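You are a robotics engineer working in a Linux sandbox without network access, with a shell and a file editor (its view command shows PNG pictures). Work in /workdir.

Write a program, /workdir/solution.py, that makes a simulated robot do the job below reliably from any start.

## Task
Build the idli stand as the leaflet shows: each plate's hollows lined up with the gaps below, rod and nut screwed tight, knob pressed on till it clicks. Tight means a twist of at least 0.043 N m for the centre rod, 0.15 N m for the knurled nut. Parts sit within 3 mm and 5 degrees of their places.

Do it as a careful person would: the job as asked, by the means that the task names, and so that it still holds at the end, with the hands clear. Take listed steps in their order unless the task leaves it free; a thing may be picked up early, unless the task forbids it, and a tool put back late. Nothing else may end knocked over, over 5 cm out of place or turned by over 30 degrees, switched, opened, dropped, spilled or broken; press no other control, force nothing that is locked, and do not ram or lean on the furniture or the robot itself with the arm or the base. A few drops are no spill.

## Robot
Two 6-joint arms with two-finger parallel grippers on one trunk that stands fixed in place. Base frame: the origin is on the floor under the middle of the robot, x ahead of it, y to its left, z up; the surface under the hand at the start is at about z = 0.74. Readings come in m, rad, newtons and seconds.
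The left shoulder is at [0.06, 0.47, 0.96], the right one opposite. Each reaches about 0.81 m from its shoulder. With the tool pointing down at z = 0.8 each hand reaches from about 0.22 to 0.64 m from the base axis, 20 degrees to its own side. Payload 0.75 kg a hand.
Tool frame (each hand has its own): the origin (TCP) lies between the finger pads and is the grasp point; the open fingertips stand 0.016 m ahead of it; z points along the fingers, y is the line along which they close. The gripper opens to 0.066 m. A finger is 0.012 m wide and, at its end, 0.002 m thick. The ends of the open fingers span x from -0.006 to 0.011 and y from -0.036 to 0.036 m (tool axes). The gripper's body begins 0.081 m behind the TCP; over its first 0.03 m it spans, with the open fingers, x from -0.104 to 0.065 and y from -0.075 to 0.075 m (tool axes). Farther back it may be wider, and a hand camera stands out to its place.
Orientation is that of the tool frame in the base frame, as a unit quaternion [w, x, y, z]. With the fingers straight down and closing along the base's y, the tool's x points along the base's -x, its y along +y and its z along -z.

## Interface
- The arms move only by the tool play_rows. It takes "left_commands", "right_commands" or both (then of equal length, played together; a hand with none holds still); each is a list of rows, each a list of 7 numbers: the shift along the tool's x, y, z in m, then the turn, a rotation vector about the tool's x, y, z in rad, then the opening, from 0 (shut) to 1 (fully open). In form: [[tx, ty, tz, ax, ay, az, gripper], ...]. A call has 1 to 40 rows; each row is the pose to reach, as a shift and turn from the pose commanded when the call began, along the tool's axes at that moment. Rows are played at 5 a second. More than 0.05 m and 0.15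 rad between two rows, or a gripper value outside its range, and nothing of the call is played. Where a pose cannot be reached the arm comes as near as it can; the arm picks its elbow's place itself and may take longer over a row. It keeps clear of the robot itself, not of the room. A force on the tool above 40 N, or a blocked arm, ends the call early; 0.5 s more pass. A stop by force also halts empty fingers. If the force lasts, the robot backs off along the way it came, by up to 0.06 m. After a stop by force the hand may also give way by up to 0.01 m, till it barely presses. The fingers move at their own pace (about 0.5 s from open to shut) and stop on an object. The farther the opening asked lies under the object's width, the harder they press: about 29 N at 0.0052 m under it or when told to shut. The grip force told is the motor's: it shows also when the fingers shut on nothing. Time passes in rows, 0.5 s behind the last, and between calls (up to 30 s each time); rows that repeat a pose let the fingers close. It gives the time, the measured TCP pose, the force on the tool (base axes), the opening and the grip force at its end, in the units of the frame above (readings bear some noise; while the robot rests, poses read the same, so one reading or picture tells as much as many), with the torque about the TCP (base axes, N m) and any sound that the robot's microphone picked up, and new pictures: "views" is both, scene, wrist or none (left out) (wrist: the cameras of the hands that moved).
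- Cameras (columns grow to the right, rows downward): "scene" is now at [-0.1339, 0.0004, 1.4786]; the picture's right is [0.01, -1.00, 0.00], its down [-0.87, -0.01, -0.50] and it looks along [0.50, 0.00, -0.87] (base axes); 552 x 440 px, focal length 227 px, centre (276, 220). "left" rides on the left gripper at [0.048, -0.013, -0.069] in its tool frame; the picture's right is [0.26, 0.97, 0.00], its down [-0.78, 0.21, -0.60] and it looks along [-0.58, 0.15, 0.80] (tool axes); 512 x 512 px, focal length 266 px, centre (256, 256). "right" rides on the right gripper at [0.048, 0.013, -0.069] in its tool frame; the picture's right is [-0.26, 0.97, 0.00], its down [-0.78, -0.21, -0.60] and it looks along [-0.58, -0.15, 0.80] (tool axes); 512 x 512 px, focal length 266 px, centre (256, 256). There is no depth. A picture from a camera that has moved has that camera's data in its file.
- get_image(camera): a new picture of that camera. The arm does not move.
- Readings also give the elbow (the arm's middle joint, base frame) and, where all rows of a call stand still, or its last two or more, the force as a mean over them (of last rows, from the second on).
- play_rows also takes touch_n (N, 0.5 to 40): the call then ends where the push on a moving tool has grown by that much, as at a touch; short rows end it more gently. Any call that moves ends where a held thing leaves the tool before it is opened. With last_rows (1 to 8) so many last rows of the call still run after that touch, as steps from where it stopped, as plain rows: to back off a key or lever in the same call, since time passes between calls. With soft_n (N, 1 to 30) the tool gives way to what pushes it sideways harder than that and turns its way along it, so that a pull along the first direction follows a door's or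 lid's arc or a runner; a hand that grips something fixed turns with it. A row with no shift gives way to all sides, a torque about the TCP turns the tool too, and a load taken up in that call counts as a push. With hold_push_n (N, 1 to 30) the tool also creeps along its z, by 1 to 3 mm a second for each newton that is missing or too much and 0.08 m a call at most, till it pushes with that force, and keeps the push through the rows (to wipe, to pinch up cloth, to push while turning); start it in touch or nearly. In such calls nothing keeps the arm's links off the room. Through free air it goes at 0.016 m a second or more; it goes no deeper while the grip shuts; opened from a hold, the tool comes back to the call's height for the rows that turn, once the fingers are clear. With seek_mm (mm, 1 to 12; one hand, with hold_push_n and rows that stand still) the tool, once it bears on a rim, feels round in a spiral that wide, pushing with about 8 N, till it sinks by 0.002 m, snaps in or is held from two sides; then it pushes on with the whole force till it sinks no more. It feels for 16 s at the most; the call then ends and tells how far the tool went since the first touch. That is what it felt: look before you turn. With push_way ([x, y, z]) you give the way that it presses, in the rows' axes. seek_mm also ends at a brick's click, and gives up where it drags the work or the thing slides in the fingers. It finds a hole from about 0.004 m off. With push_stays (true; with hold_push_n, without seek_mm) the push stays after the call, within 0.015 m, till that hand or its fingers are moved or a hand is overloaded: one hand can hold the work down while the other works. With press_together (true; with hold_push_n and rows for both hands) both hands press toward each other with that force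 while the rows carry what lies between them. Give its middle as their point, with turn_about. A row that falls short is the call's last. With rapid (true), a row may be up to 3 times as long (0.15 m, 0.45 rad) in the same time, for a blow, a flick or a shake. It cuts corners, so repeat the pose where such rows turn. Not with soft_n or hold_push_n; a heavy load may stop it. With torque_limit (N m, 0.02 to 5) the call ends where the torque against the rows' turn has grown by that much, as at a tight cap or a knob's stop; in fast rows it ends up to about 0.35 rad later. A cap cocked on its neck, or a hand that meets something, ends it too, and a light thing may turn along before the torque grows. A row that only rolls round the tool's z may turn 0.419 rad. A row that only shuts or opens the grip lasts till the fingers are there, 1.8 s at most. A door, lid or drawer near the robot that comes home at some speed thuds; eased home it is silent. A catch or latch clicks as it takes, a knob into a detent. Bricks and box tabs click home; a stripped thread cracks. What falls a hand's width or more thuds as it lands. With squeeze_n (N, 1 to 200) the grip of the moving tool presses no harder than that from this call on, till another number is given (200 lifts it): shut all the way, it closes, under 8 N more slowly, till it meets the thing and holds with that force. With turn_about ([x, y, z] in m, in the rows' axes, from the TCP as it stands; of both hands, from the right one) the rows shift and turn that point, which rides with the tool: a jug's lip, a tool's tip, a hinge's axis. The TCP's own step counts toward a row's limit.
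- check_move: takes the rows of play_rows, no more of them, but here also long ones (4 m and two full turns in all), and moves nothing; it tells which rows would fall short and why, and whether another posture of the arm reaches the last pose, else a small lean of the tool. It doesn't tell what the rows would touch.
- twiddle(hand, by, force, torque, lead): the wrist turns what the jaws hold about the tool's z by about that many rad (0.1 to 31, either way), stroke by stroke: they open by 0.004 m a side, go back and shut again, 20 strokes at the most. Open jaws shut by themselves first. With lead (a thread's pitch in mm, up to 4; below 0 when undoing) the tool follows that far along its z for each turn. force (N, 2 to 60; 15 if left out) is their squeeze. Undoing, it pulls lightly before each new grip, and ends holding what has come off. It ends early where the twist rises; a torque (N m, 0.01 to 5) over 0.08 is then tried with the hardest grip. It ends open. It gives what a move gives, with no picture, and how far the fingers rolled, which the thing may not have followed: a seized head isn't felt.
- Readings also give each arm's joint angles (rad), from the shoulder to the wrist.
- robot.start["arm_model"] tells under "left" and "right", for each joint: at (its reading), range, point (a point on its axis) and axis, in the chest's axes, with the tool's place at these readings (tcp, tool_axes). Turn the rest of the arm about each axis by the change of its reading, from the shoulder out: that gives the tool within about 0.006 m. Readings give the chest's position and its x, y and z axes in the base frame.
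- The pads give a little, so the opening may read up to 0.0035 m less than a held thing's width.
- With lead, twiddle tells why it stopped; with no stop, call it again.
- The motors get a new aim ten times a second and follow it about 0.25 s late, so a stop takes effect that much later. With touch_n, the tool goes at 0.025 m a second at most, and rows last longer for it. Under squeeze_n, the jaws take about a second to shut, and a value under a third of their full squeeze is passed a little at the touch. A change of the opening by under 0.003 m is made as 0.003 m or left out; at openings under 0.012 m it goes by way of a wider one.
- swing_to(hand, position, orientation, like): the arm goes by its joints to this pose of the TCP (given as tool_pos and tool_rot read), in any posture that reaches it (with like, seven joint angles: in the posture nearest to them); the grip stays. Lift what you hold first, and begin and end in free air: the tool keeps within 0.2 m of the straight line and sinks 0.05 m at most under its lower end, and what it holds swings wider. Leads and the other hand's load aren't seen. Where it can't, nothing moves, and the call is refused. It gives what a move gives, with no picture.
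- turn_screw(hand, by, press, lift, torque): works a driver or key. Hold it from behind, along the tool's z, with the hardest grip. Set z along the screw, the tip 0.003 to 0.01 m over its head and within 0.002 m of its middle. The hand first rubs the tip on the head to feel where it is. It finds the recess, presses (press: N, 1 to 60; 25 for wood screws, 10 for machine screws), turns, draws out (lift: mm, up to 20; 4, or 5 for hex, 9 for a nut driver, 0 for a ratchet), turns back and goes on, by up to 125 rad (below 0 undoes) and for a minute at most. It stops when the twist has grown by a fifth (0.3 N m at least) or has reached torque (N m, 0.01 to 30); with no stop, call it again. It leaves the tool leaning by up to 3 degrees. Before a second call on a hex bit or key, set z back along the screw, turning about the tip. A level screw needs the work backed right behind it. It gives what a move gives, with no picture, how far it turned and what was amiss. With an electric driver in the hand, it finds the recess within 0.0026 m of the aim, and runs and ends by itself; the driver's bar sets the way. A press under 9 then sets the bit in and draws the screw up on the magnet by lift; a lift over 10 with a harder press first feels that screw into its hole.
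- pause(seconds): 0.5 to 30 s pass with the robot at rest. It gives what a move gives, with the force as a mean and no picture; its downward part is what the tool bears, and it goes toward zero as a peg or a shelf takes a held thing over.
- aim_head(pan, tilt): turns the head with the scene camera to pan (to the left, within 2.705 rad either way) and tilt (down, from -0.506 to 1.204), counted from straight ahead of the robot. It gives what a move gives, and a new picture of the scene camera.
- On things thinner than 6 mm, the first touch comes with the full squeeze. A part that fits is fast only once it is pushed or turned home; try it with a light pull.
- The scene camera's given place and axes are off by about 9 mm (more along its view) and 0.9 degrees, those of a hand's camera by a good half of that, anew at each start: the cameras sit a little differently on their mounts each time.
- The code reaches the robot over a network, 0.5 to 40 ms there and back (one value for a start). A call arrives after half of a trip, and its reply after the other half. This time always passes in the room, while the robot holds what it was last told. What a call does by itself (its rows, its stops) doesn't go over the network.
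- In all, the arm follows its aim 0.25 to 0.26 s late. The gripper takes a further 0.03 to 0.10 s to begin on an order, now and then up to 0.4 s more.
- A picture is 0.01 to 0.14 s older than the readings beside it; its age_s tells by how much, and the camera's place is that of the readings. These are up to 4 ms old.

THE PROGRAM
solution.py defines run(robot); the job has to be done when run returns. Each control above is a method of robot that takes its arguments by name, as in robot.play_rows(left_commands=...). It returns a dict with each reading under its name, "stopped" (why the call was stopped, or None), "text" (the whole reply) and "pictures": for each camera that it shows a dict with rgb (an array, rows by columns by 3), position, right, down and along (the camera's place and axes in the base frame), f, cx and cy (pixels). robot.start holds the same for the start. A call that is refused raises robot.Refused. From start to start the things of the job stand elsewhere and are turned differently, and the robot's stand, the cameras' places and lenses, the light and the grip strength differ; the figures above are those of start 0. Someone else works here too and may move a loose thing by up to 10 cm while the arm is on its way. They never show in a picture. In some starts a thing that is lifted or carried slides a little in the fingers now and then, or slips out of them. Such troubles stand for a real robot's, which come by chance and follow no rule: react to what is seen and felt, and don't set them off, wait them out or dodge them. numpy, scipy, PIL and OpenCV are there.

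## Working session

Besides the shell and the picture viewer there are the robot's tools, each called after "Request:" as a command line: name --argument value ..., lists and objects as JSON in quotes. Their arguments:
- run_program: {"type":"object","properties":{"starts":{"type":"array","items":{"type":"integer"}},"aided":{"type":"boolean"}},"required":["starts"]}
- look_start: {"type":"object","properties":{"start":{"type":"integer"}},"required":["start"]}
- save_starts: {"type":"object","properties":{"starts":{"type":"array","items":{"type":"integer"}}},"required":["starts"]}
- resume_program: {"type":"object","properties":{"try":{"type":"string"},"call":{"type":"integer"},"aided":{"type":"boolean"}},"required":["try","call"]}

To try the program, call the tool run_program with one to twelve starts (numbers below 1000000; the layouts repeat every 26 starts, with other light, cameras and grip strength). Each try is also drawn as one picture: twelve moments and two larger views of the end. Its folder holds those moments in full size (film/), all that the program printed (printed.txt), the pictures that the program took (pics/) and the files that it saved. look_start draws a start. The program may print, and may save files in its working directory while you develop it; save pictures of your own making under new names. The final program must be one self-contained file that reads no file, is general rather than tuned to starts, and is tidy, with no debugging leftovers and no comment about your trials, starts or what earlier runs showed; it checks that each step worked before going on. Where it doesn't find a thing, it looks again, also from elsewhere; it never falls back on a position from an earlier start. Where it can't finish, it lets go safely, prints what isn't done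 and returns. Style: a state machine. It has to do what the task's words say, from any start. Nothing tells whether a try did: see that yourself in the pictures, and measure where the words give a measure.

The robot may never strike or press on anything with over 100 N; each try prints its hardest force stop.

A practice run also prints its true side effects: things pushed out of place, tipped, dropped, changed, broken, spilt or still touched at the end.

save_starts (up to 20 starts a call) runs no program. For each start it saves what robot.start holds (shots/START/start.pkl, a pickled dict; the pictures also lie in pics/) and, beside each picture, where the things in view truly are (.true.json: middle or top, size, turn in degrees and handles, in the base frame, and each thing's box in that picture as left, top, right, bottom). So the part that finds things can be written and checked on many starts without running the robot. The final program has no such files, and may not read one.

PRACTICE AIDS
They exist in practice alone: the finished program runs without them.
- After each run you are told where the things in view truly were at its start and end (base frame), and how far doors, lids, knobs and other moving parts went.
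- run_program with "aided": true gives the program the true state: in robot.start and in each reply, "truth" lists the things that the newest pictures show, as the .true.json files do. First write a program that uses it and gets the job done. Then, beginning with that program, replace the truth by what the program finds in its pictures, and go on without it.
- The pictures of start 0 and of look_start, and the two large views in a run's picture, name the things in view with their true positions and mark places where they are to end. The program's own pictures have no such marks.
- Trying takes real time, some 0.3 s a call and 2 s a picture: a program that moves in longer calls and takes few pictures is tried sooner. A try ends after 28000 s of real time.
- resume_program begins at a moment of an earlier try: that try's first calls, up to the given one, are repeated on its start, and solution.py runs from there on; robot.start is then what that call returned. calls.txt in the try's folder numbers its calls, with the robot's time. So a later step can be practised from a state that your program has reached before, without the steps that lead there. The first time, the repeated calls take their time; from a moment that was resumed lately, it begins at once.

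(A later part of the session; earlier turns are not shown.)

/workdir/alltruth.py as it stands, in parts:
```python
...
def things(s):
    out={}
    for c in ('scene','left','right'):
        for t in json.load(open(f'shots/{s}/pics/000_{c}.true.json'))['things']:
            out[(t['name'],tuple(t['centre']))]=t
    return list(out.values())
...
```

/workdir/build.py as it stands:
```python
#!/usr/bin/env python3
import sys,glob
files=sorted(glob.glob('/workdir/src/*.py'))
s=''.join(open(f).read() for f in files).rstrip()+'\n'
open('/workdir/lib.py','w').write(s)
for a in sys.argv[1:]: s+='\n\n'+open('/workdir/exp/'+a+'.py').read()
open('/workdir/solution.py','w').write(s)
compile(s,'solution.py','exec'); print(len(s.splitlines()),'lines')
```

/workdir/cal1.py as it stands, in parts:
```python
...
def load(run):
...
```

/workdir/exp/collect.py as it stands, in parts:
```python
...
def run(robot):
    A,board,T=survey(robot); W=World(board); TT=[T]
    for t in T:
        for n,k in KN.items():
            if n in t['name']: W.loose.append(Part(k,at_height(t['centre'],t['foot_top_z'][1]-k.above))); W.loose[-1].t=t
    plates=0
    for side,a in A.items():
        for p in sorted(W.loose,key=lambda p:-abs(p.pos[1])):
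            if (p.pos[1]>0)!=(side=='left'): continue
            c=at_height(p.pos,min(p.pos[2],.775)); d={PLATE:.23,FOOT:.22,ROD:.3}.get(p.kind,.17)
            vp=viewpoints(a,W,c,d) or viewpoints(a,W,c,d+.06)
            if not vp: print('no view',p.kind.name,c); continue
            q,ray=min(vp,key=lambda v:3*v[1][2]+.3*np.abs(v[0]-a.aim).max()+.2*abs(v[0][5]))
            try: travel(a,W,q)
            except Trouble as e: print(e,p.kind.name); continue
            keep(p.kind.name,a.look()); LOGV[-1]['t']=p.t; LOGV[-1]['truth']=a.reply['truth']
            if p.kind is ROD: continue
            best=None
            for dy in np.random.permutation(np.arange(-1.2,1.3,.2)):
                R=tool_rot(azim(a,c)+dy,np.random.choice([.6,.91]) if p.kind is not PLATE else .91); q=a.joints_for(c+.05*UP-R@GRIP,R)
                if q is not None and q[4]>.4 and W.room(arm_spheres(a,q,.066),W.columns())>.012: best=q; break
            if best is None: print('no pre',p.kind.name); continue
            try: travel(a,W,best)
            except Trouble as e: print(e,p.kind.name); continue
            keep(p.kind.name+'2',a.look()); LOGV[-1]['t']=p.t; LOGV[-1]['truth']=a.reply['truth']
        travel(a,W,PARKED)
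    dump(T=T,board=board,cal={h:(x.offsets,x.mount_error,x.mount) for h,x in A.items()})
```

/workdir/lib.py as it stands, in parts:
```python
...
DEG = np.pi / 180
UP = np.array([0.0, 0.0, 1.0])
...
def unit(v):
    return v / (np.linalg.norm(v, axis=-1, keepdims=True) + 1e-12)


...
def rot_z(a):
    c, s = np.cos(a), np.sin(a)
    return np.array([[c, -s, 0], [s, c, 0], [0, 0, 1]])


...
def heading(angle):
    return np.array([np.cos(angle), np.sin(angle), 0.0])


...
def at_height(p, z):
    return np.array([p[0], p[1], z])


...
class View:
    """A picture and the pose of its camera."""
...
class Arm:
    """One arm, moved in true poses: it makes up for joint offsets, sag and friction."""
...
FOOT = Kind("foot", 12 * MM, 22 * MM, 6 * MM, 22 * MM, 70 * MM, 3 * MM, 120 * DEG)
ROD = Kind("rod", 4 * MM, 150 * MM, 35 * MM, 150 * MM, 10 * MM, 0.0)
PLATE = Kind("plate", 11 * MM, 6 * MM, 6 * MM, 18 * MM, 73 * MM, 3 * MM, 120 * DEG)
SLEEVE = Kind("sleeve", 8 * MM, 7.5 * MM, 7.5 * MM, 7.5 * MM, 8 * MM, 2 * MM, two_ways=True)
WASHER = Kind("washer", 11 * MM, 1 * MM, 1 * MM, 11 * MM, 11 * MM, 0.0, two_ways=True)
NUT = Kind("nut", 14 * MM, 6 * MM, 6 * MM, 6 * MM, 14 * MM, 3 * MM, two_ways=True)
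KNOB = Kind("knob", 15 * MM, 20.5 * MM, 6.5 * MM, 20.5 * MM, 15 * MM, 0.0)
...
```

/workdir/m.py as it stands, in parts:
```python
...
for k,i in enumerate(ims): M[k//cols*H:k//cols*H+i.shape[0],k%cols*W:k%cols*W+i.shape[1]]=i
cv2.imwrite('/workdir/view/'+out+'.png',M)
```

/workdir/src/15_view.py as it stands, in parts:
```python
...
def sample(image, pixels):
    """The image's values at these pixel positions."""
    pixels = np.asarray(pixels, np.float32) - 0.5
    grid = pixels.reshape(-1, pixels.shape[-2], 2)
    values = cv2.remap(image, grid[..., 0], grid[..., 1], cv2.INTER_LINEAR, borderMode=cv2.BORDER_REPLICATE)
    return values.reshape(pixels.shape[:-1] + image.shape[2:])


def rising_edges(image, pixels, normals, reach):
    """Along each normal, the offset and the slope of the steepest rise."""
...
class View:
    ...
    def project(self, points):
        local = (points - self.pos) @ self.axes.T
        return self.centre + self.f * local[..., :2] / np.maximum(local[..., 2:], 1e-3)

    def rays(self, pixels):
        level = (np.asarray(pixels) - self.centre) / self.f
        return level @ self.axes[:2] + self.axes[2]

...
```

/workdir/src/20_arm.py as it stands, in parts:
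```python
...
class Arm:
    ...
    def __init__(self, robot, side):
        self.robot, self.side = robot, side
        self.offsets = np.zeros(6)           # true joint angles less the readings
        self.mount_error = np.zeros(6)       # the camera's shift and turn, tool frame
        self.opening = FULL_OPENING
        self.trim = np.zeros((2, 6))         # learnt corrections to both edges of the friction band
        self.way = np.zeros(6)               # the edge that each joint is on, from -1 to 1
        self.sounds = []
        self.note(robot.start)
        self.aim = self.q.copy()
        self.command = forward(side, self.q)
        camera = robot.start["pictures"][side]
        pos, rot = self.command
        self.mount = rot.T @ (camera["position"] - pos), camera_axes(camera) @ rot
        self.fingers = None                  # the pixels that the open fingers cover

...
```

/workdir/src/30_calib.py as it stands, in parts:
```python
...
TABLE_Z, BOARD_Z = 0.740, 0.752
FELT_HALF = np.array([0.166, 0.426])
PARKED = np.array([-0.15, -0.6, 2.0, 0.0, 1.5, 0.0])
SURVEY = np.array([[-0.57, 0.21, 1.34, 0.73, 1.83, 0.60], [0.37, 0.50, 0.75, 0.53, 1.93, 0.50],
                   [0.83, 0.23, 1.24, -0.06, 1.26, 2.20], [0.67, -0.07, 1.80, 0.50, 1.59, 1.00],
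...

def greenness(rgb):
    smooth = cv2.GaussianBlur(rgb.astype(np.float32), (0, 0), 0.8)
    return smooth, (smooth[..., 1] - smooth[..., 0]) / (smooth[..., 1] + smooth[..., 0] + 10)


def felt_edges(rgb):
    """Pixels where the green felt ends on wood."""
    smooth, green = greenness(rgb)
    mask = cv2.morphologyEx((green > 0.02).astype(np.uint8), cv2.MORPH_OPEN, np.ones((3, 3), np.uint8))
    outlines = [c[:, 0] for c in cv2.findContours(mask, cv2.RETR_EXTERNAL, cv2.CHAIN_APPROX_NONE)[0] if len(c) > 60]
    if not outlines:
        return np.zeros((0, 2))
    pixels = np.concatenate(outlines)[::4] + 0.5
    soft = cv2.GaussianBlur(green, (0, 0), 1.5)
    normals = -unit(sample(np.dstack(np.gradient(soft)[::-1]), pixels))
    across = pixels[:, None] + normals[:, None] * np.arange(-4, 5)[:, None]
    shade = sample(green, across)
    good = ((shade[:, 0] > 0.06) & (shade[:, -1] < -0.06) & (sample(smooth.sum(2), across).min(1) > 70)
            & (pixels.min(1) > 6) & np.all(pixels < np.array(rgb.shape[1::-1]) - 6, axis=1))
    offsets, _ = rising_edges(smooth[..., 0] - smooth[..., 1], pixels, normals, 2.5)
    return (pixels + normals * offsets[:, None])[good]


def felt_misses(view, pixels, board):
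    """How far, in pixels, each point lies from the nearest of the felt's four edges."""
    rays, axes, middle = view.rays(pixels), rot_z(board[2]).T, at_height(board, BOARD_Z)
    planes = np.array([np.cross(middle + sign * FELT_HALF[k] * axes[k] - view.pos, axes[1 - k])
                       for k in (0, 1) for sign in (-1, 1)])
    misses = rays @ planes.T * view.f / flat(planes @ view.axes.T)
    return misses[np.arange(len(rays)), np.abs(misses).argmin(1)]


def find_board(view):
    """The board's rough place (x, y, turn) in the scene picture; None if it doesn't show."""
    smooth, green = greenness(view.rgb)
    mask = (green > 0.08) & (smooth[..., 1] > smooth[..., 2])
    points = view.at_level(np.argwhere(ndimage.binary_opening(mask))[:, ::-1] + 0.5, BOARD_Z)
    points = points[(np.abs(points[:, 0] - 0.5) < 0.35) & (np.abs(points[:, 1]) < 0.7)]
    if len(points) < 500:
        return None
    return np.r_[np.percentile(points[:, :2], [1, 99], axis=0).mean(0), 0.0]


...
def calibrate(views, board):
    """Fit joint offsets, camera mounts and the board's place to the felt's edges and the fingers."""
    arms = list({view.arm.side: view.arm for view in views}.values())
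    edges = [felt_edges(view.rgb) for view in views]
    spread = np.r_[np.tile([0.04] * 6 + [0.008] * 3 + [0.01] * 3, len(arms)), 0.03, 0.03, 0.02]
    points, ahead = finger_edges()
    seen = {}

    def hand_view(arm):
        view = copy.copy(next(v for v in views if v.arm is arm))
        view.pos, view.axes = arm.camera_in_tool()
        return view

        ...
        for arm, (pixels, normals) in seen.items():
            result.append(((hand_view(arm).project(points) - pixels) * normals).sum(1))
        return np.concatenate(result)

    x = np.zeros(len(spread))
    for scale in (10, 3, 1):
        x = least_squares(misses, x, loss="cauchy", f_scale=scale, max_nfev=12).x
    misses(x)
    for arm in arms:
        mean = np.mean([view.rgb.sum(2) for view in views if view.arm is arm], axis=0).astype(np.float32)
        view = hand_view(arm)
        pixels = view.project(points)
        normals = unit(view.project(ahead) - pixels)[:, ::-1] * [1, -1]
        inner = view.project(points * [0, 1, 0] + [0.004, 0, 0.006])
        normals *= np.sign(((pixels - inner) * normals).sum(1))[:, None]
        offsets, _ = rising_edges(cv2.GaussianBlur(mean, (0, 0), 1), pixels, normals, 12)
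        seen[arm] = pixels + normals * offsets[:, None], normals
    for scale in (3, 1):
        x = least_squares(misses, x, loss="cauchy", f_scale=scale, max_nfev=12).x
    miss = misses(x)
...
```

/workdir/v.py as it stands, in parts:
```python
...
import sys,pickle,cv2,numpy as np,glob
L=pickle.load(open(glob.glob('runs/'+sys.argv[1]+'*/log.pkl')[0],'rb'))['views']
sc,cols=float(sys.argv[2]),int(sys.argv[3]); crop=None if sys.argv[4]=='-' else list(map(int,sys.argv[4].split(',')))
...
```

```bash
cd /workdir; python3 - <<'E'
import re
p='src/30_calib.py'; s=open(p).read()
old=s[s.index('def greenness'):s.index('def felt_misses')]
new='''def greenness(rgb):
    return (rgb[..., 1] - rgb[..., 0]) / (rgb[..., 1] + rgb[..., 0] + 10)


def colour_gains(views, board):
    """Factors that give the felt its true colour in the pictures of one camera."""
    grid = np.mgrid[-0.8:0.81:0.05, -0.9:0.91:0.025].reshape(2, -1).T * FELT_HALF
    points = at_height(board, BOARD_Z) + grid @ rot_z(board[2]).T[:2]
    colours = np.vstack([sample(view.rgb, view.project(points))[view.shows(points)] for view in views]).astype(float)
    colours = colours[colours.sum(1) > 0.5 * np.median(colours.sum(1))]
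    green = greenness(colours)
    return FELT_COLOUR / np.median(colours[green > np.median(green)], axis=0)


def felt_edges(rgb):
    """Pixels where the green felt ends on wood."""
    smooth = cv2.GaussianBlur(rgb, (0, 0), 0.8)
    green = greenness(smooth)
    mask = cv2.morphologyEx((green > 0.02).astype(np.uint8), cv2.MORPH_OPEN, np.ones((3, 3), np.uint8))
    outlines = [c[:, 0] for c in cv2.findContours(mask, cv2.RETR_EXTERNAL, cv2.CHAIN_APPROX_NONE)[0] if len(c) > 60]
    if not outlines:
        return np.zeros((0, 2))
    pixels = np.concatenate(outlines)[::4] + 0.5
    soft = cv2.GaussianBlur(green, (0, 0), 1.5)
    normals = -unit(sample(np.dstack(np.gradient(soft)[::-1]), pixels))
    across = pixels[:, None] + normals[:, None] * np.arange(-4, 5)[:, None]
    shade = sample(green, across)
    good = ((shade[:, 0] > 0.06) & (shade[:, -1] < -0.06) & (sample(smooth.sum(2), across).min(1) > 70)
            & (pixels.min(1) > 6) & np.all(pixels < np.array(rgb.shape[1::-1]) - 6, axis=1))
    offsets, _ = rising_edges(smooth[..., 0] - smooth[..., 1], pixels, normals, 2.5)
    return (pixels + normals * offsets[:, None])[good]


'''
s=s.replace(old,new)
s=s.replace('''    smooth, green = greenness(view.rgb)
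    mask = (green > 0.08) & (smooth[..., 1] > smooth[..., 2])
''','''    smooth = cv2.GaussianBlur(view.rgb.astype(np.float32), (0, 0), 0.8)
    mask = (greenness(smooth) > 0.08) & (smooth[..., 1] > 1.08 * smooth[..., 2])
''')
s=s.replace('''    edges = [felt_edges(view.rgb) for view in views]
''','''    for arm in arms:
        arm.gains = colour_gains([view for view in views if view.arm is arm], board)
    edges = [felt_edges(view.colours()) for view in views]
''')
s=s.replace("FELT_HALF = np.array([0.166, 0.426])\n","FELT_HALF = np.array([0.166, 0.426])\nFELT_COLOUR = np.array([50.0, 76.0, 57.0])\n")
open(p,'w').write(s)
p='src/15_view.py'; s=open(p).read()
s=s.replace('''    def rays(self''','''    def shows(self, points, margin=3):
        pixels = self.project(points)
        return np.all((pixels > margin) & (pixels < 2 * self.centre - margin), axis=-1)

    def colours(self):
        """The picture without its camera's colour cast."""
        return (self.rgb * self.arm.gains).astype(np.float32)

    def rays(self''')
open(p,'w').write(s)
p='src/20_arm.py'; s=open(p).read()
s=s.replace("        self.fingers = None ","        self.gains = np.ones(3)              # these undo the camera's colour cast\n        self.fingers = None ")
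open(p,'w').write(s)
p='exp/collect.py'; s=open(p).read()
s=s.replace("(x.offsets,x.mount_error,x.mount)","(x.offsets,x.mount_error,x.mount,x.gains)")
s=s.replace("if p.kind is ROD: continue","if p.kind is ROD: c=at_height(c,.9)\n            if p.kind is PLATE and np.random.rand()<.4: continue")
s=s.replace("np.random.choice([.6,.91]) if p.kind is not PLATE else .91)","np.random.choice([0,.3,.6]) if p.kind is not ROD else 0)")
s=s.replace("np.arange(-1.2,1.3,.2)):","np.tile(np.arange(-1.2,1.3,.2),3)):")
open(p,'w').write(s)
E
./build.py common collect
```

```text
809 lines
```

Request:
run_program --starts '[27,28,33,37,48,49]' --aided true

```text
start 27: the program ran to its end; ended at 226 s after 99 calls; force stops 0; side effects: none; picture: runs/024_start27/film.png
truly, at the start (base frame, m): three-legged stand foot middle [0.514, 0.028, 0.766], turned 179.0 degrees; idli plate middle [0.529, 0.4, 0.764], turned -80.0 degrees; spacer sleeve middle [0.316, 0.208, 0.759], turned -3.0 degrees; idli plate middle [0.357, 0.394, 0.764], turned -15.0 degrees; spacer sleeve middle [0.301, 0.123, 0.759], turned -98.0 degrees; idli plate middle [0.52, 0.225, 0.764], turned -50.0 degrees; spacer sleeve middle [0.4, -0.172, 0.759], turned 3.0 degrees; idli plate middle [0.568, -0.307, 0.764], turned -109.0 degrees; spacer sleeve middle [0.322, 0.074, 0.759], turned 135.0 degrees; idli plate middle [0.326, -0.38, 0.761], turned -146.0 degrees; spacer sleeve middle [0.338, 0.013, 0.759], turned -91.0 degrees; wide washer middle [0.447, -0.086, 0.763], turned -90.0 degrees; centre rod middle [0.345, 0.174, 0.845], turned -90.0 degrees; knurled nut middle [0.625, -0.114, 0.752], turned -57.0 degrees; black lifting knob middle [0.374, -0.08, 0.765], turned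 -37.0 degrees; green work board middle [0.446, 0.049, 0.755], turned -90.0 degrees
truly, at the end (base frame, m): three-legged stand foot middle [0.514, 0.028, 0.766], turned 179.0 degrees; idli plate middle [0.529, 0.4, 0.764], turned -80.0 degrees; spacer sleeve middle [0.316, 0.208, 0.759], turned -3.0 degrees; idli plate middle [0.357, 0.394, 0.764], turned -15.0 degrees; idli plate middle [0.52, 0.225, 0.764], turned -50.0 degrees; spacer sleeve middle [0.4, -0.172, 0.759], turned 3.0 degrees; idli plate middle [0.568, -0.307, 0.764], turned -109.0 degrees; spacer sleeve middle [0.322, 0.074, 0.759], turned 135.0 degrees; idli plate middle [0.326, -0.38, 0.761], turned -146.0 degrees; spacer sleeve middle [0.338, 0.013, 0.759], turned -91.0 degrees; wide washer middle [0.447, -0.086, 0.763], turned -90.0 degrees; centre rod middle [0.345, 0.174, 0.845], turned -90.0 degrees; black lifting knob middle [0.374, -0.08, 0.765], turned -37.0 degrees
cal 0.21 [-0.4 -0.2 -0.3 -0.1  0.1  0.3 -0.2  0.3]
board [439.57  49.85   0.  ] [446.85  49.18  13.35]
left [-1.04 -0.24 -0.1   2.65  1.21 -5.94] [ 0.85  2.16 -5.82] [ 0.05 -0.2  -0.18]
right [ 1.02 -0.03 -0.09 -2.5  -0.83  2.34] [ 3.68 -0.84 -3.94] [ 0.18 -0.66 -0.19]

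start 28: the program ran to its end; ended at 209 s after 95 calls; force stops 0; side effects: none; picture: runs/024_start28/film.png
truly, at the start (base frame, m): three-legged stand foot middle [0.522, 0.0, 0.766], turned -90.0 degrees; idli plate middle [0.581, 0.35, 0.764], turned -80.0 degrees; spacer sleeve middle [0.307, 0.238, 0.748], turned -90.0 degrees; idli plate middle [0.383, 0.413, 0.764], turned -175.0 degrees; spacer sleeve middle [0.442, -0.088, 0.759], turned -171.0 degrees; idli plate middle [0.57, 0.175, 0.764], turned -50.0 degrees; spacer sleeve middle [0.414, 0.027, 0.759], turned -144.0 degrees; idli plate middle [0.681, -0.32, 0.761], turned -97.0 degrees; spacer sleeve middle [0.651, -0.117, 0.759], turned -116.0 degrees; idli plate middle [0.374, -0.372, 0.764], turned -98.0 degrees; spacer sleeve middle [0.316, -0.177, 0.747], turned -146.0 degrees; wide washer middle [0.495, -0.135, 0.763], turned -90.0 degrees; centre rod middle [0.395, 0.125, 0.845], turned -90.0 degrees; knurled nut middle [0.31, -0.001, 0.746], turned 125.0 degrees; black lifting knob middle [0.642, -0.204, 0.765], turned -3.0 degrees; green work board middle [0.495, 0.0, 0.755], turned -90.0 degrees
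truly, at the end (base frame, m): three-legged stand foot middle [0.522, 0.0, 0.766], turned -90.0 degrees; idli plate middle [0.581, 0.35, 0.764], turned -80.0 degrees; idli plate middle [0.383, 0.413, 0.764], turned -175.0 degrees; spacer sleeve middle [0.442, -0.088, 0.759], turned -171.0 degrees; idli plate middle [0.57, 0.175, 0.764], turned -50.0 degrees; spacer sleeve middle [0.414, 0.027, 0.759], turned -144.0 degrees; idli plate middle [0.681, -0.32, 0.761], turned -97.0 degrees; spacer sleeve middle [0.651, -0.117, 0.759], turned -116.0 degrees; idli plate middle [0.374, -0.372, 0.764], turned -98.0 degrees; wide washer middle [0.495, -0.135, 0.763], turned -90.0 degrees; centre rod middle [0.395, 0.125, 0.845], turned -90.0 degrees; knurled nut middle [0.31, -0.001, 0.746], turned 125.0 degrees; black lifting knob middle [0.642, -0.204, 0.765], turned -3.0 degrees
cal 0.24 [ 0.   0.4  2.2  5.1  0.5  1.5 -0.1  1. ]
board [507.22  -0.25   0.  ] [493.     6.22  15.57]
left [-1.71 -0.6   0.79  2.56  1.81 -1.16] [-4.83 -1.21 -3.81] [-0.34  0.07  0.06]
right [-0.08 -0.43  0.5   2.32 -1.88  1.03] [ 1.43  0.96 -7.11] [-0.08  0.07  0.  ]

start 33: the program ran to its end; ended at 230 s after 99 calls; force stops 0; side effects: none; picture: runs/024_start33/film.png
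truly, at the start (base frame, m): three-legged stand foot middle [0.472, -0.1, 0.766], turned -90.0 degrees; idli plate middle [0.531, 0.25, 0.764], turned -80.0 degrees; spacer sleeve middle [0.388, -0.038, 0.759], turned -95.0 degrees; idli plate middle [0.359, 0.245, 0.764], turned -15.0 degrees; spacer sleeve middle [0.289, 0.111, 0.759], turned -27.0 degrees; idli plate middle [0.52, 0.075, 0.764], turned -50.0 degrees; spacer sleeve middle [0.309, 0.034, 0.759], turned 44.0 degrees; idli plate middle [0.514, -0.5, 0.764], turned -164.0 degrees; spacer sleeve middle [0.26, -0.188, 0.748], turned 94.0 degrees; idli plate middle [0.338, -0.456, 0.764], turned -1.0 degrees; spacer sleeve middle [0.582, -0.269, 0.759], turned -163.0 degrees; wide washer middle [0.445, -0.235, 0.763], turned -90.0 degrees; centre rod middle [0.345, 0.025, 0.845], turned -90.0 degrees; knurled nut middle [0.525, -0.202, 0.758], turned -20.0 degrees; black lifting knob middle [0.323, -0.075, 0.765], turned -68.0 degrees; green work board middle [0.445, -0.1, 0.755], turned -90.0 degrees
truly, at the end (base frame, m): three-legged stand foot middle [0.472, -0.1, 0.766], turned -90.0 degrees; idli plate middle [0.531, 0.25, 0.764], turned -80.0 degrees; spacer sleeve middle [0.388, -0.038, 0.759], turned -95.0 degrees; idli plate middle [0.359, 0.245, 0.764], turned -15.0 degrees; spacer sleeve middle [0.289, 0.111, 0.759], turned -27.0 degrees; idli plate middle [0.52, 0.075, 0.764], turned -50.0 degrees; spacer sleeve middle [0.309, 0.034, 0.759], turned 44.0 degrees; idli plate middle [0.514, -0.5, 0.764], turned -164.0 degrees; spacer sleeve middle [0.26, -0.188, 0.748], turned 94.0 degrees; idli plate middle [0.338, -0.456, 0.764], turned -1.0 degrees; spacer sleeve middle [0.582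, -0.269, 0.759], turned -163.0 degrees; wide washer middle [0.445, -0.235, 0.763], turned -90.0 degrees; centre rod middle [0.345, 0.025, 0.845], turned -90.0 degrees; knurled nut middle [0.525, -0.202, 0.758], turned -20.0 degrees; black lifting knob middle [0.323, -0.075, 0.765], turned -68.0 degrees
cal 0.2 [ 0.1  0.6  0.2  0.5 -0.2 -0.1 -0.1 -0.4]
board [429.57 -75.76   0.  ] [ 443.15 -105.55  -14.67]
left [ 1.06 -0.38  0.39 -0.64 -2.22  0.53] [-1.87 -0.54  3.88] [-0.04  0.73  0.13]
right [-1.11 -0.21 -0.04  0.94  2.58  1.51] [-2.   -1.26 -3.41] [ 0.44 -0.13  0.02]

start 37: the program ran to its end; ended at 220 s after 99 calls; force stops 0; side effects: none; picture: runs/024_start37/film.png
truly, at the start (base frame, m): three-legged stand foot middle [0.459, 0.022, 0.766], turned 93.0 degrees; idli plate middle [0.531, 0.4, 0.764], turned -80.0 degrees; spacer sleeve middle [0.321, 0.042, 0.759], turned -32.0 degrees; idli plate middle [0.359, 0.395, 0.764], turned -15.0 degrees; spacer sleeve middle [0.366, -0.018, 0.759], turned -119.0 degrees; idli plate middle [0.515, 0.198, 0.764], turned 75.0 degrees; spacer sleeve middle [0.253, -0.152, 0.748], turned -95.0 degrees; idli plate middle [0.626, -0.309, 0.76], turned -6.0 degrees; spacer sleeve middle [0.402, -0.192, 0.759], turned 149.0 degrees; idli plate middle [0.389, -0.36, 0.763], turned -86.0 degrees; spacer sleeve middle [0.501, -0.218, 0.759], turned 19.0 degrees; wide washer middle [0.445, -0.085, 0.763], turned -90.0 degrees; centre rod middle [0.345, 0.175, 0.845], turned -90.0 degrees; knurled nut middle [0.624, -0.184, 0.752], turned 72.0 degrees; black lifting knob middle [0.393, -0.149, 0.765], turned 98.0 degrees; green work board middle [0.445, 0.05, 0.755], turned -90.0 degrees
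truly, at the end (base frame, m): three-legged stand foot middle [0.459, 0.022, 0.766], turned 93.0 degrees; idli plate middle [0.531, 0.4, 0.764], turned -80.0 degrees; idli plate middle [0.359, 0.395, 0.764], turned -15.0 degrees; idli plate middle [0.515, 0.198, 0.764], turned 75.0 degrees; spacer sleeve middle [0.253, -0.152, 0.748], turned -95.0 degrees; idli plate middle [0.626, -0.309, 0.76], turned -6.0 degrees; spacer sleeve middle [0.402, -0.192, 0.759], turned 149.0 degrees; idli plate middle [0.389, -0.36, 0.763], turned -86.0 degrees; spacer sleeve middle [0.501, -0.218, 0.759], turned 19.0 degrees; wide washer middle [0.445, -0.085, 0.763], turned -90.0 degrees; centre rod middle [0.345, 0.175, 0.845], turned -90.0 degrees; knurled nut middle [0.624, -0.184, 0.752], turned 72.0 degrees; black lifting knob middle [0.393, -0.149, 0.765], turned 98.0 degrees
cal 0.22 [-0.3  0.1  0.3  0.7  1.3  0.6 -0.3  0.3]
board [448.45  36.93   0.  ] [442.19  50.99   4.74]
left [-1.91 -0.27 -0.06  4.5   1.76 -0.38] [-0.93 -1.91  1.43] [-0.12  0.81 -0.24]
right [-1.27 -0.68  0.39  4.59 -0.18 -0.03] [ 1.61 -1.73 -0.27] [-0.05  0.09  0.16]

start 48: the program ran to its end; ended at 223 s after 95 calls; force stops 0; side effects: none; picture: runs/024_start48/film.png
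truly, at the start (base frame, m): three-legged stand foot middle [0.572, 0.016, 0.766], turned 100.0 degrees; idli plate middle [0.631, 0.4, 0.764], turned -80.0 degrees; spacer sleeve middle [0.377, 0.21, 0.759], turned 22.0 degrees; idli plate middle [0.439, 0.473, 0.763], turned -168.0 degrees; spacer sleeve middle [0.459, 0.101, 0.759], turned -149.0 degrees; idli plate middle [0.62, 0.225, 0.764], turned -50.0 degrees; spacer sleeve middle [0.399, 0.018, 0.759], turned 94.0 degrees; idli plate middle [0.71, -0.354, 0.762], turned 129.0 degrees; spacer sleeve middle [0.527, -0.16, 0.759], turned -83.0 degrees; idli plate middle [0.423, -0.35, 0.764], turned -123.0 degrees; spacer sleeve middle [0.479, -0.122, 0.759], turned 156.0 degrees; wide washer middle [0.545, -0.085, 0.763], turned -90.0 degrees; centre rod middle [0.445, 0.175, 0.845], turned -90.0 degrees; knurled nut middle [0.364, -0.091, 0.749], turned -57.0 degrees; black lifting knob middle [0.573, -0.155, 0.765], turned -69.0 degrees; green work board middle [0.545, 0.05, 0.755], turned -90.0 degrees
truly, at the end (base frame, m): three-legged stand foot middle [0.572, 0.016, 0.766], turned 100.0 degrees; idli plate middle [0.631, 0.4, 0.764], turned -80.0 degrees; idli plate middle [0.439, 0.473, 0.763], turned -168.0 degrees; idli plate middle [0.62, 0.225, 0.764], turned -50.0 degrees; idli plate middle [0.71, -0.354, 0.762], turned 129.0 degrees; spacer sleeve middle [0.527, -0.16, 0.759], turned -83.0 degrees; idli plate middle [0.423, -0.35, 0.764], turned -123.0 degrees; wide washer middle [0.545, -0.085, 0.763], turned -90.0 degrees; centre rod middle [0.445, 0.175, 0.845], turned -90.0 degrees; knurled nut middle [0.364, -0.091, 0.749], turned -57.0 degrees; black lifting knob middle [0.573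, -0.155, 0.765], turned -69.0 degrees
cal 0.22 [-0.1  0.4  2.2  4.8 -0.8  0.   0.1 -0.2]
board [562.32  35.05   0.  ] [552.22  57.93  13.4 ]
left [-0.31 -0.72  1.12 -1.56 -2.16 -3.65] [-2.34  5.66 -4.11] [-0.54 -0.25 -0.04]
right [ 0.08  0.24 -0.92  1.99 -1.93 -1.41] [ 0.58  9.29 -4.59] [-0.09 -0.2   0.08]

start 49: the program ran to its end; ended at 224 s after 97 calls; force stops 0; side effects: none; picture: runs/024_start49/film.png
truly, at the start (base frame, m): three-legged stand foot middle [0.361, -0.074, 0.766], turned 87.0 degrees; idli plate middle [0.575, 0.313, 0.764], turned -80.0 degrees; spacer sleeve middle [0.3, 0.191, 0.748], turned 89.0 degrees; idli plate middle [0.403, 0.307, 0.764], turned -15.0 degrees; spacer sleeve middle [0.4, 0.047, 0.759], turned -171.0 degrees; idli plate middle [0.521, 0.118, 0.764], turned -177.0 degrees; spacer sleeve middle [0.422, -0.214, 0.759], turned -103.0 degrees; idli plate middle [0.665, -0.38, 0.761], turned 180.0 degrees; spacer sleeve middle [0.463, -0.067, 0.759], turned -63.0 degrees; idli plate middle [0.37, -0.396, 0.764], turned -142.0 degrees; spacer sleeve middle [0.423, -0.166, 0.759], turned 87.0 degrees; wide washer middle [0.491, -0.173, 0.763], turned -90.0 degrees; centre rod middle [0.39, 0.087, 0.845], turned -90.0 degrees; knurled nut middle [0.528, 0.003, 0.758], turned 129.0 degrees; black lifting knob middle [0.553, -0.12, 0.765], turned 57.0 degrees; green work board middle [0.49, -0.038, 0.755], turned -90.0 degrees
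truly, at the end (base frame, m): three-legged stand foot middle [0.361, -0.074, 0.766], turned 87.0 degrees; idli plate middle [0.575, 0.313, 0.764], turned -80.0 degrees; idli plate middle [0.403, 0.307, 0.764], turned -15.0 degrees; idli plate middle [0.521, 0.118, 0.764], turned -177.0 degrees; spacer sleeve middle [0.422, -0.214, 0.759], turned -103.0 degrees; idli plate middle [0.665, -0.38, 0.761], turned 180.0 degrees; idli plate middle [0.37, -0.396, 0.764], turned -142.0 degrees; wide washer middle [0.491, -0.173, 0.763], turned -90.0 degrees; centre rod middle [0.39, 0.087, 0.845], turned -90.0 degrees; knurled nut middle [0.528, 0.003, 0.758], turned 129.0 degrees; black lifting knob middle [0.553, -0.12, 0.765], turned 57.0 degrees
cal 0.21 [-0.1  0.  -0.7 -0.2  0.  -0.3 -0.2 -0.1]
board [490.76 -49.15   0.  ] [491.64 -31.27  21.31]
left [-1.92  0.43 -1.16  2.68  4.19 -0.33] [-4.4  -3.11  0.97] [0.13 0.22 0.43]
right [ 0.35 -0.04 -0.19  1.07 -1.71 -4.11] [-1.5  -5.    5.18] [-0.07 -0.02 -0.12]
no pre sleeve
```

```bash
cd /workdir; cat > dv.py <<'E'
exec(open('/workdir/lib.py').read())
import pickle,glob,sys,time
np.set_printoptions(precision=2,suppress=True,linewidth=170)
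KN={'foot':FOOT,'rod':ROD,'plate':PLATE,'sleeve':SLEEVE,'washer':WASHER,'nut':NUT,'knob':KNOB}
def fakearm(side,c):
    a=Arm.__new__(Arm); a.side=side; a.offsets,a.mount_error,a.mount=c[:3]; a.gains=c[3] if len(c)>3 else np.ones(3); a.fingers=None; a.note=lambda r:None; a.reply=None; return a
def loadv(run):
    R=glob.glob('/workdir/runs/'+run+'*/log.pkl')[0][:-7]
    D=pickle.load(open(R+'log.pkl','rb')); out=[]; D['A']={h:fakearm(h,c) for h,c in D['cal'].items()}
    F=[f for f in sorted(glob.glob(R+'pics/*.png'),key=lambda f:int(f.split('/')[-1].split('_')[0])) if 'scene' not in f and '/000_' not in f]
    for e in D['views']:
        if e['rgb'] is None: e['rgb']=cv2.imread(F[e['n']])[...,::-1].copy(); assert e['side'] in F[e['n']]
        v=View(dict(rgb=e['rgb'],f=e['f'],cx=256,cy=256),e['pos'],e['axes']); v.tag=e['tag']; v.side=e['side']; v.q=e['q']; v.tool=e['tool']; v.gap=e['gap']; v.e=e; v.arm=D['A'][v.side]; out.append(v)
    if len(D['cal']['left'])<4:
        for h,a in D['A'].items(): a.gains=colour_gains([v for v in out[:16] if v.arm is a],D['board'])
    return out,D
def rect(v,c,ex,ey,hw,hh,px,grid=5,label=''):
    a=np.arange(-hw,hw,1/px)+.5/px; b=np.arange(-hh,hh,1/px)+.5/px
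    X=np.array(c)+(a[None,:,None]*ex-b[:,None,None]*ey)*1e-3
    im=sample(v.rgb,v.project(X)); im=(255*(im/255.)**.7).astype(np.uint8)[...,::-1].copy()
    for i in range(-(hw//grid)*grid,hw,grid):
        for j in range(-(hh//grid)*grid,hh,grid):
            cv2.circle(im,(int((i+hw)*px),int((j+hh)*px)),1 if (i or j) else 2,(0,0,255) if (i and j) else (0,255,255),-1)
    cv2.putText(im,label,(3,12),0,.45,(0,255,255),1)
    return im
def top(v,c,hw,px,grid=5,label=''): return rect(v,c,np.array([0,-1.,0]),np.array([1.,0,0]),hw,hw,px,grid,label)
def side(v,c,hw,hh,px,grid=5,label=''):
    d=unit(at_height(np.array(c)-v.pos,0)); return rect(v,c,np.cross(d,UP),UP,hw,hh,px,grid,label)
def crop(v,c,half,size=250,label='',pts=(),img=None,gamma=.7):
    u=v.project(np.array(c,float)); h=half*v.f/((np.array(c)-v.pos)@v.axes[2]); k=size/2/h
    src=(255*np.clip(v.colours()/230.,0,1)**gamma) if img is None else img
    M=np.array([[k,0,size/2-k*(u[0]-.5)-.5],[0,k,size/2-k*(u[1]-.5)-.5]])
    im=np.clip(cv2.warpAffine(src.astype(np.float32),M,(size,size),flags=cv2.INTER_CUBIC),0,255).astype(np.uint8)
    im=(np.dstack([im]*3) if im.ndim==2 else im[...,::-1]).copy()
    for P,col in zip(pts,[(0,0,255),(0,255,255),(255,0,0),(255,0,255)]):
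        P=np.asarray(P)
        if not len(P): continue
        for p in ((v.project(P) if P.shape[-1]==3 else P)-u)*k+size/2: cv2.circle(im,(int(p[0]*4-2),int(p[1]*4-2)),3,col,-1,cv2.LINE_AA,2)
    cv2.putText(im,label,(3,12),0,.42,(0,255,255),1); return im
def mont(ims,cols,name='a'):
    H=max(i.shape[0] for i in ims);W=max(i.shape[1] for i in ims); M=np.zeros(((len(ims)+cols-1)//cols*H,min(cols,len(ims))*W,3),np.uint8)
    for k,i in enumerate(ims): M[k//cols*H:k//cols*H+i.shape[0],k%cols*W:k%cols*W+i.shape[1]]=i
    cv2.imwrite('/workdir/view/'+name+'.png',M)
def plot(series,W=380,H=300,label='',lim=None):
    im=np.full((H,W,3),255,np.uint8); P=np.concatenate([np.c_[x,y] for x,y in series]); lo,hi=(P.min(0),P.max(0)) if lim is None else map(np.array,lim); sp=hi-lo+1e-9
    for (x,y),col in zip(series,[(255,0,0),(0,0,255),(0,150,0),(0,0,0),(200,0,200),(0,150,200)]*9):
        u=(np.c_[x,y]-lo)/sp*[W-30,-(H-40)]+[20,H-15]; u=u.astype(np.int32); cv2.polylines(im,[u],False,col,1)
        for p in u: cv2.circle(im,tuple(map(int,p)),1,col,-1)
    cv2.putText(im,f'{label} x[{lo[0]:.3g},{hi[0]:.3g}] y[{lo[1]:.3g},{hi[1]:.3g}]',(3,12),0,.42,(0,0,0),1); return im
def gauge(D):
    """maps true points to the calibrated frame"""
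    b=[t for t in D['T'] if 'board' in t['name']][0]; y=(b['yaw']+90)*DEG
    return lambda p: at_height(D['board'],0)+rot_z(D['board'][2]-y)@(np.array(p)-at_height(b['centre'],0))
RUNS=['024_start27','024_start28','024_start33','024_start37','024_start48','024_start49','022_start32','022_start35']
E
cat > t.py <<'E'
from dv import *
ims=[]
for r in RUNS:
    V,D=loadv(r); g=gauge(D); n=0
    for v in V:
        t=v.e.get('t')
        if t and 'sleeve' in t['name'] and (t['tilt'] or n<2 and r[-1] in '78'):
            n+=not t['tilt']; ims.append(crop(v,g(t['centre']),.022,170,r[-2:]+v.tag))
        if t and 'nut' in t['name'] and r[-2:] in('28','37','48','49'): ims.append(crop(v,g(t['centre']),.028,170,r[-2:]+v.tag))
        if t and 'rod' in t['name'] and r[-2:] in('28','37','48','49'): ims.append(crop(v,at_height(g(t['centre']),.89),.06,170,r[-2:]+v.tag))
print(len(ims)); mont(ims,9)
E
python3 t.py
```

```text
Traceback (most recent call last):
  File "/workdir/t.py", line 4, in <module>
    V,D=loadv(r); g=gauge(D); n=0
                    ~~~~~^^^
  File "/workdir/dv.py", line 52, in gauge
    b=[t for t in D['T'] if 'board' in t['name']][0]; y=(b['yaw']+90)*DEG
      ~~~~~~~~~~~~~~~~~~~~~~~~~~~~~~~~~~~~~~~~~~~^^^
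IndexError: list index out of range
```

View /workdir/view/a.png

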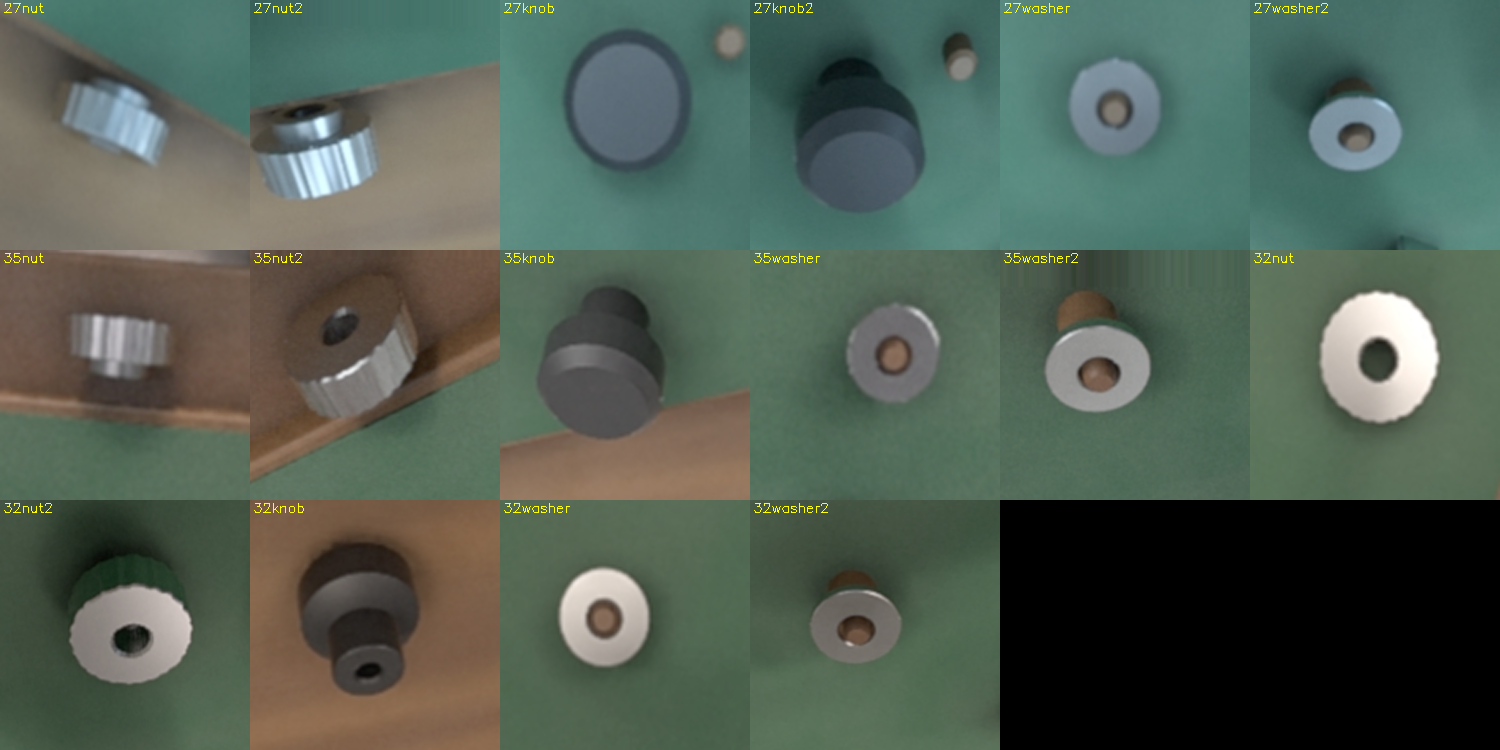

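```bash
cd /workdir; python3 - <<'E'
s=open('dv.py').read()
s=s.replace("out=[]; D['A']","out=[]; D['s']=int(R.split('start')[-1][:-1]); D['A']")
s=s.replace("b=[t for t in D['T'] if 'board'","from alltruth import things\n    b=[t for t in things(D['s']%26) if 'board'")
open('dv.py','w').write(s)
E
rm view/a.png; python3 t.py
```

```text
32
```

View /workdir/view/a.png

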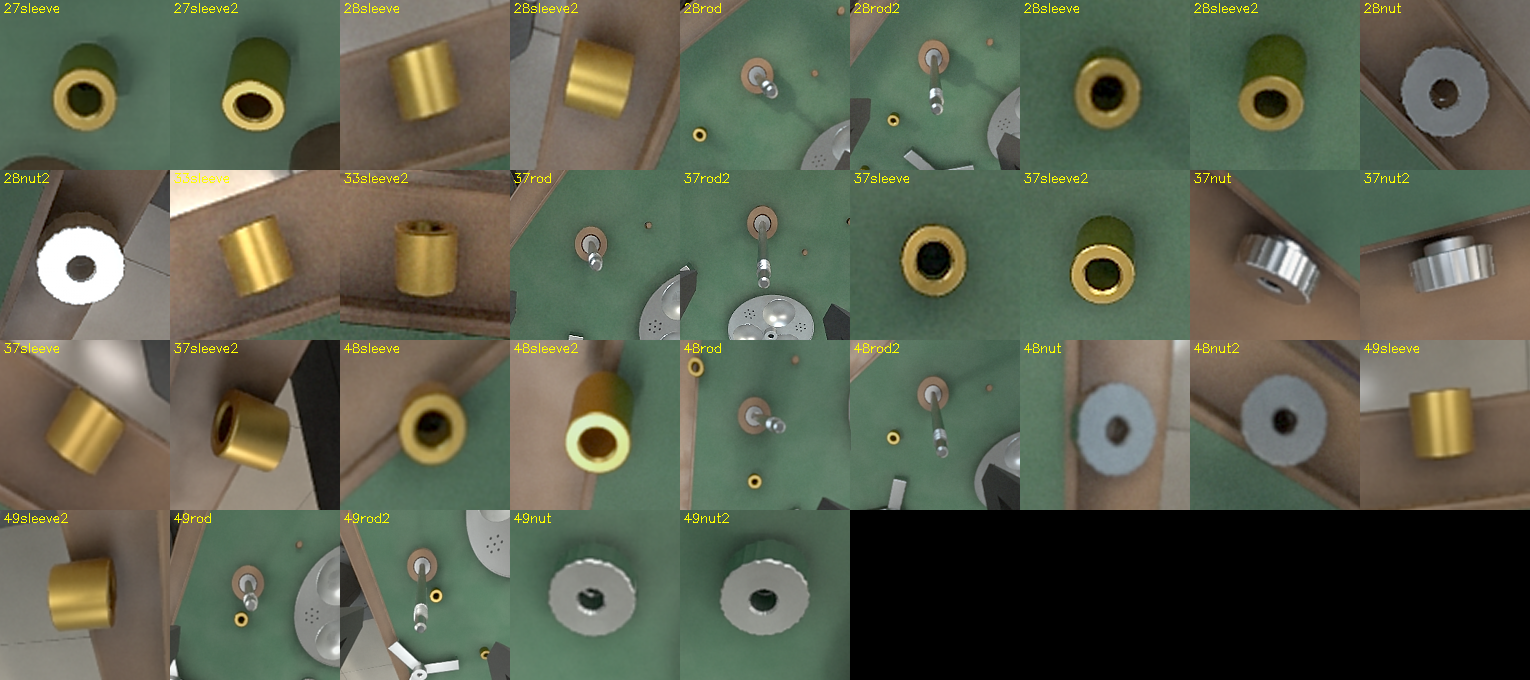

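```bash
cd /workdir; cat > t.py <<'E'
from dv import *
ims=[]
V,D=loadv('024_start37'); g=gauge(D)
v=[v for v in V if v.tag=='plate'][1]; t=v.e['t']; print(t); ims.append(top(v,at_height(g(t['centre']),.765),80,3,10,'plate'))
v=[v for v in V if v.tag=='foot'][0]; t=v.e['t']; print(t); ims.append(top(v,at_height(g(t['centre'])+.0135*heading((t['yaw']+90)*DEG),.767),80,3,10,'foot'))
v=[v for v in V if v.tag=='rod2'][0]; t=v.e['t']; ims.append(side(v,at_height(g(t['centre']),.92),20,40,6,5,'rod'))
V,D=loadv('022_start35'); g=gauge(D)
v=[v for v in V if v.tag=='nut'][0]; t=v.e['t']; ims.append(top(v,g(t['centre']),20,12,5,'nut'))
V,D=loadv('022_start32'); g=gauge(D)
v=[v for v in V if v.tag=='knob'][0]; t=v.e['t']; ims.append(side(v,g(t['centre']),30,30,8,5,'knob'))
V,D=loadv('024_start37'); g=gauge(D)
v=[v for v in V if v.tag=='plate2'][0]; t=v.e['t']; ims.append(crop(v,g(t['centre']),.08,480))
mont(ims,3)
E
rm view/a.png; python3 t.py
```

```text
{'name': 'idli plate', 'centre': [0.359, 0.395, 0.764], 'size': [0.146, 0.146, 0.024], 'yaw': -15.0, 'tilt': 0, 'foot_top_z': [0.752, 0.776]}
{'name': 'three-legged stand foot', 'centre': [0.459, 0.022, 0.766], 'size': [0.128, 0.111, 0.028], 'yaw': 93.0, 'tilt': 0, 'foot_top_z': [0.752, 0.78]}
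```

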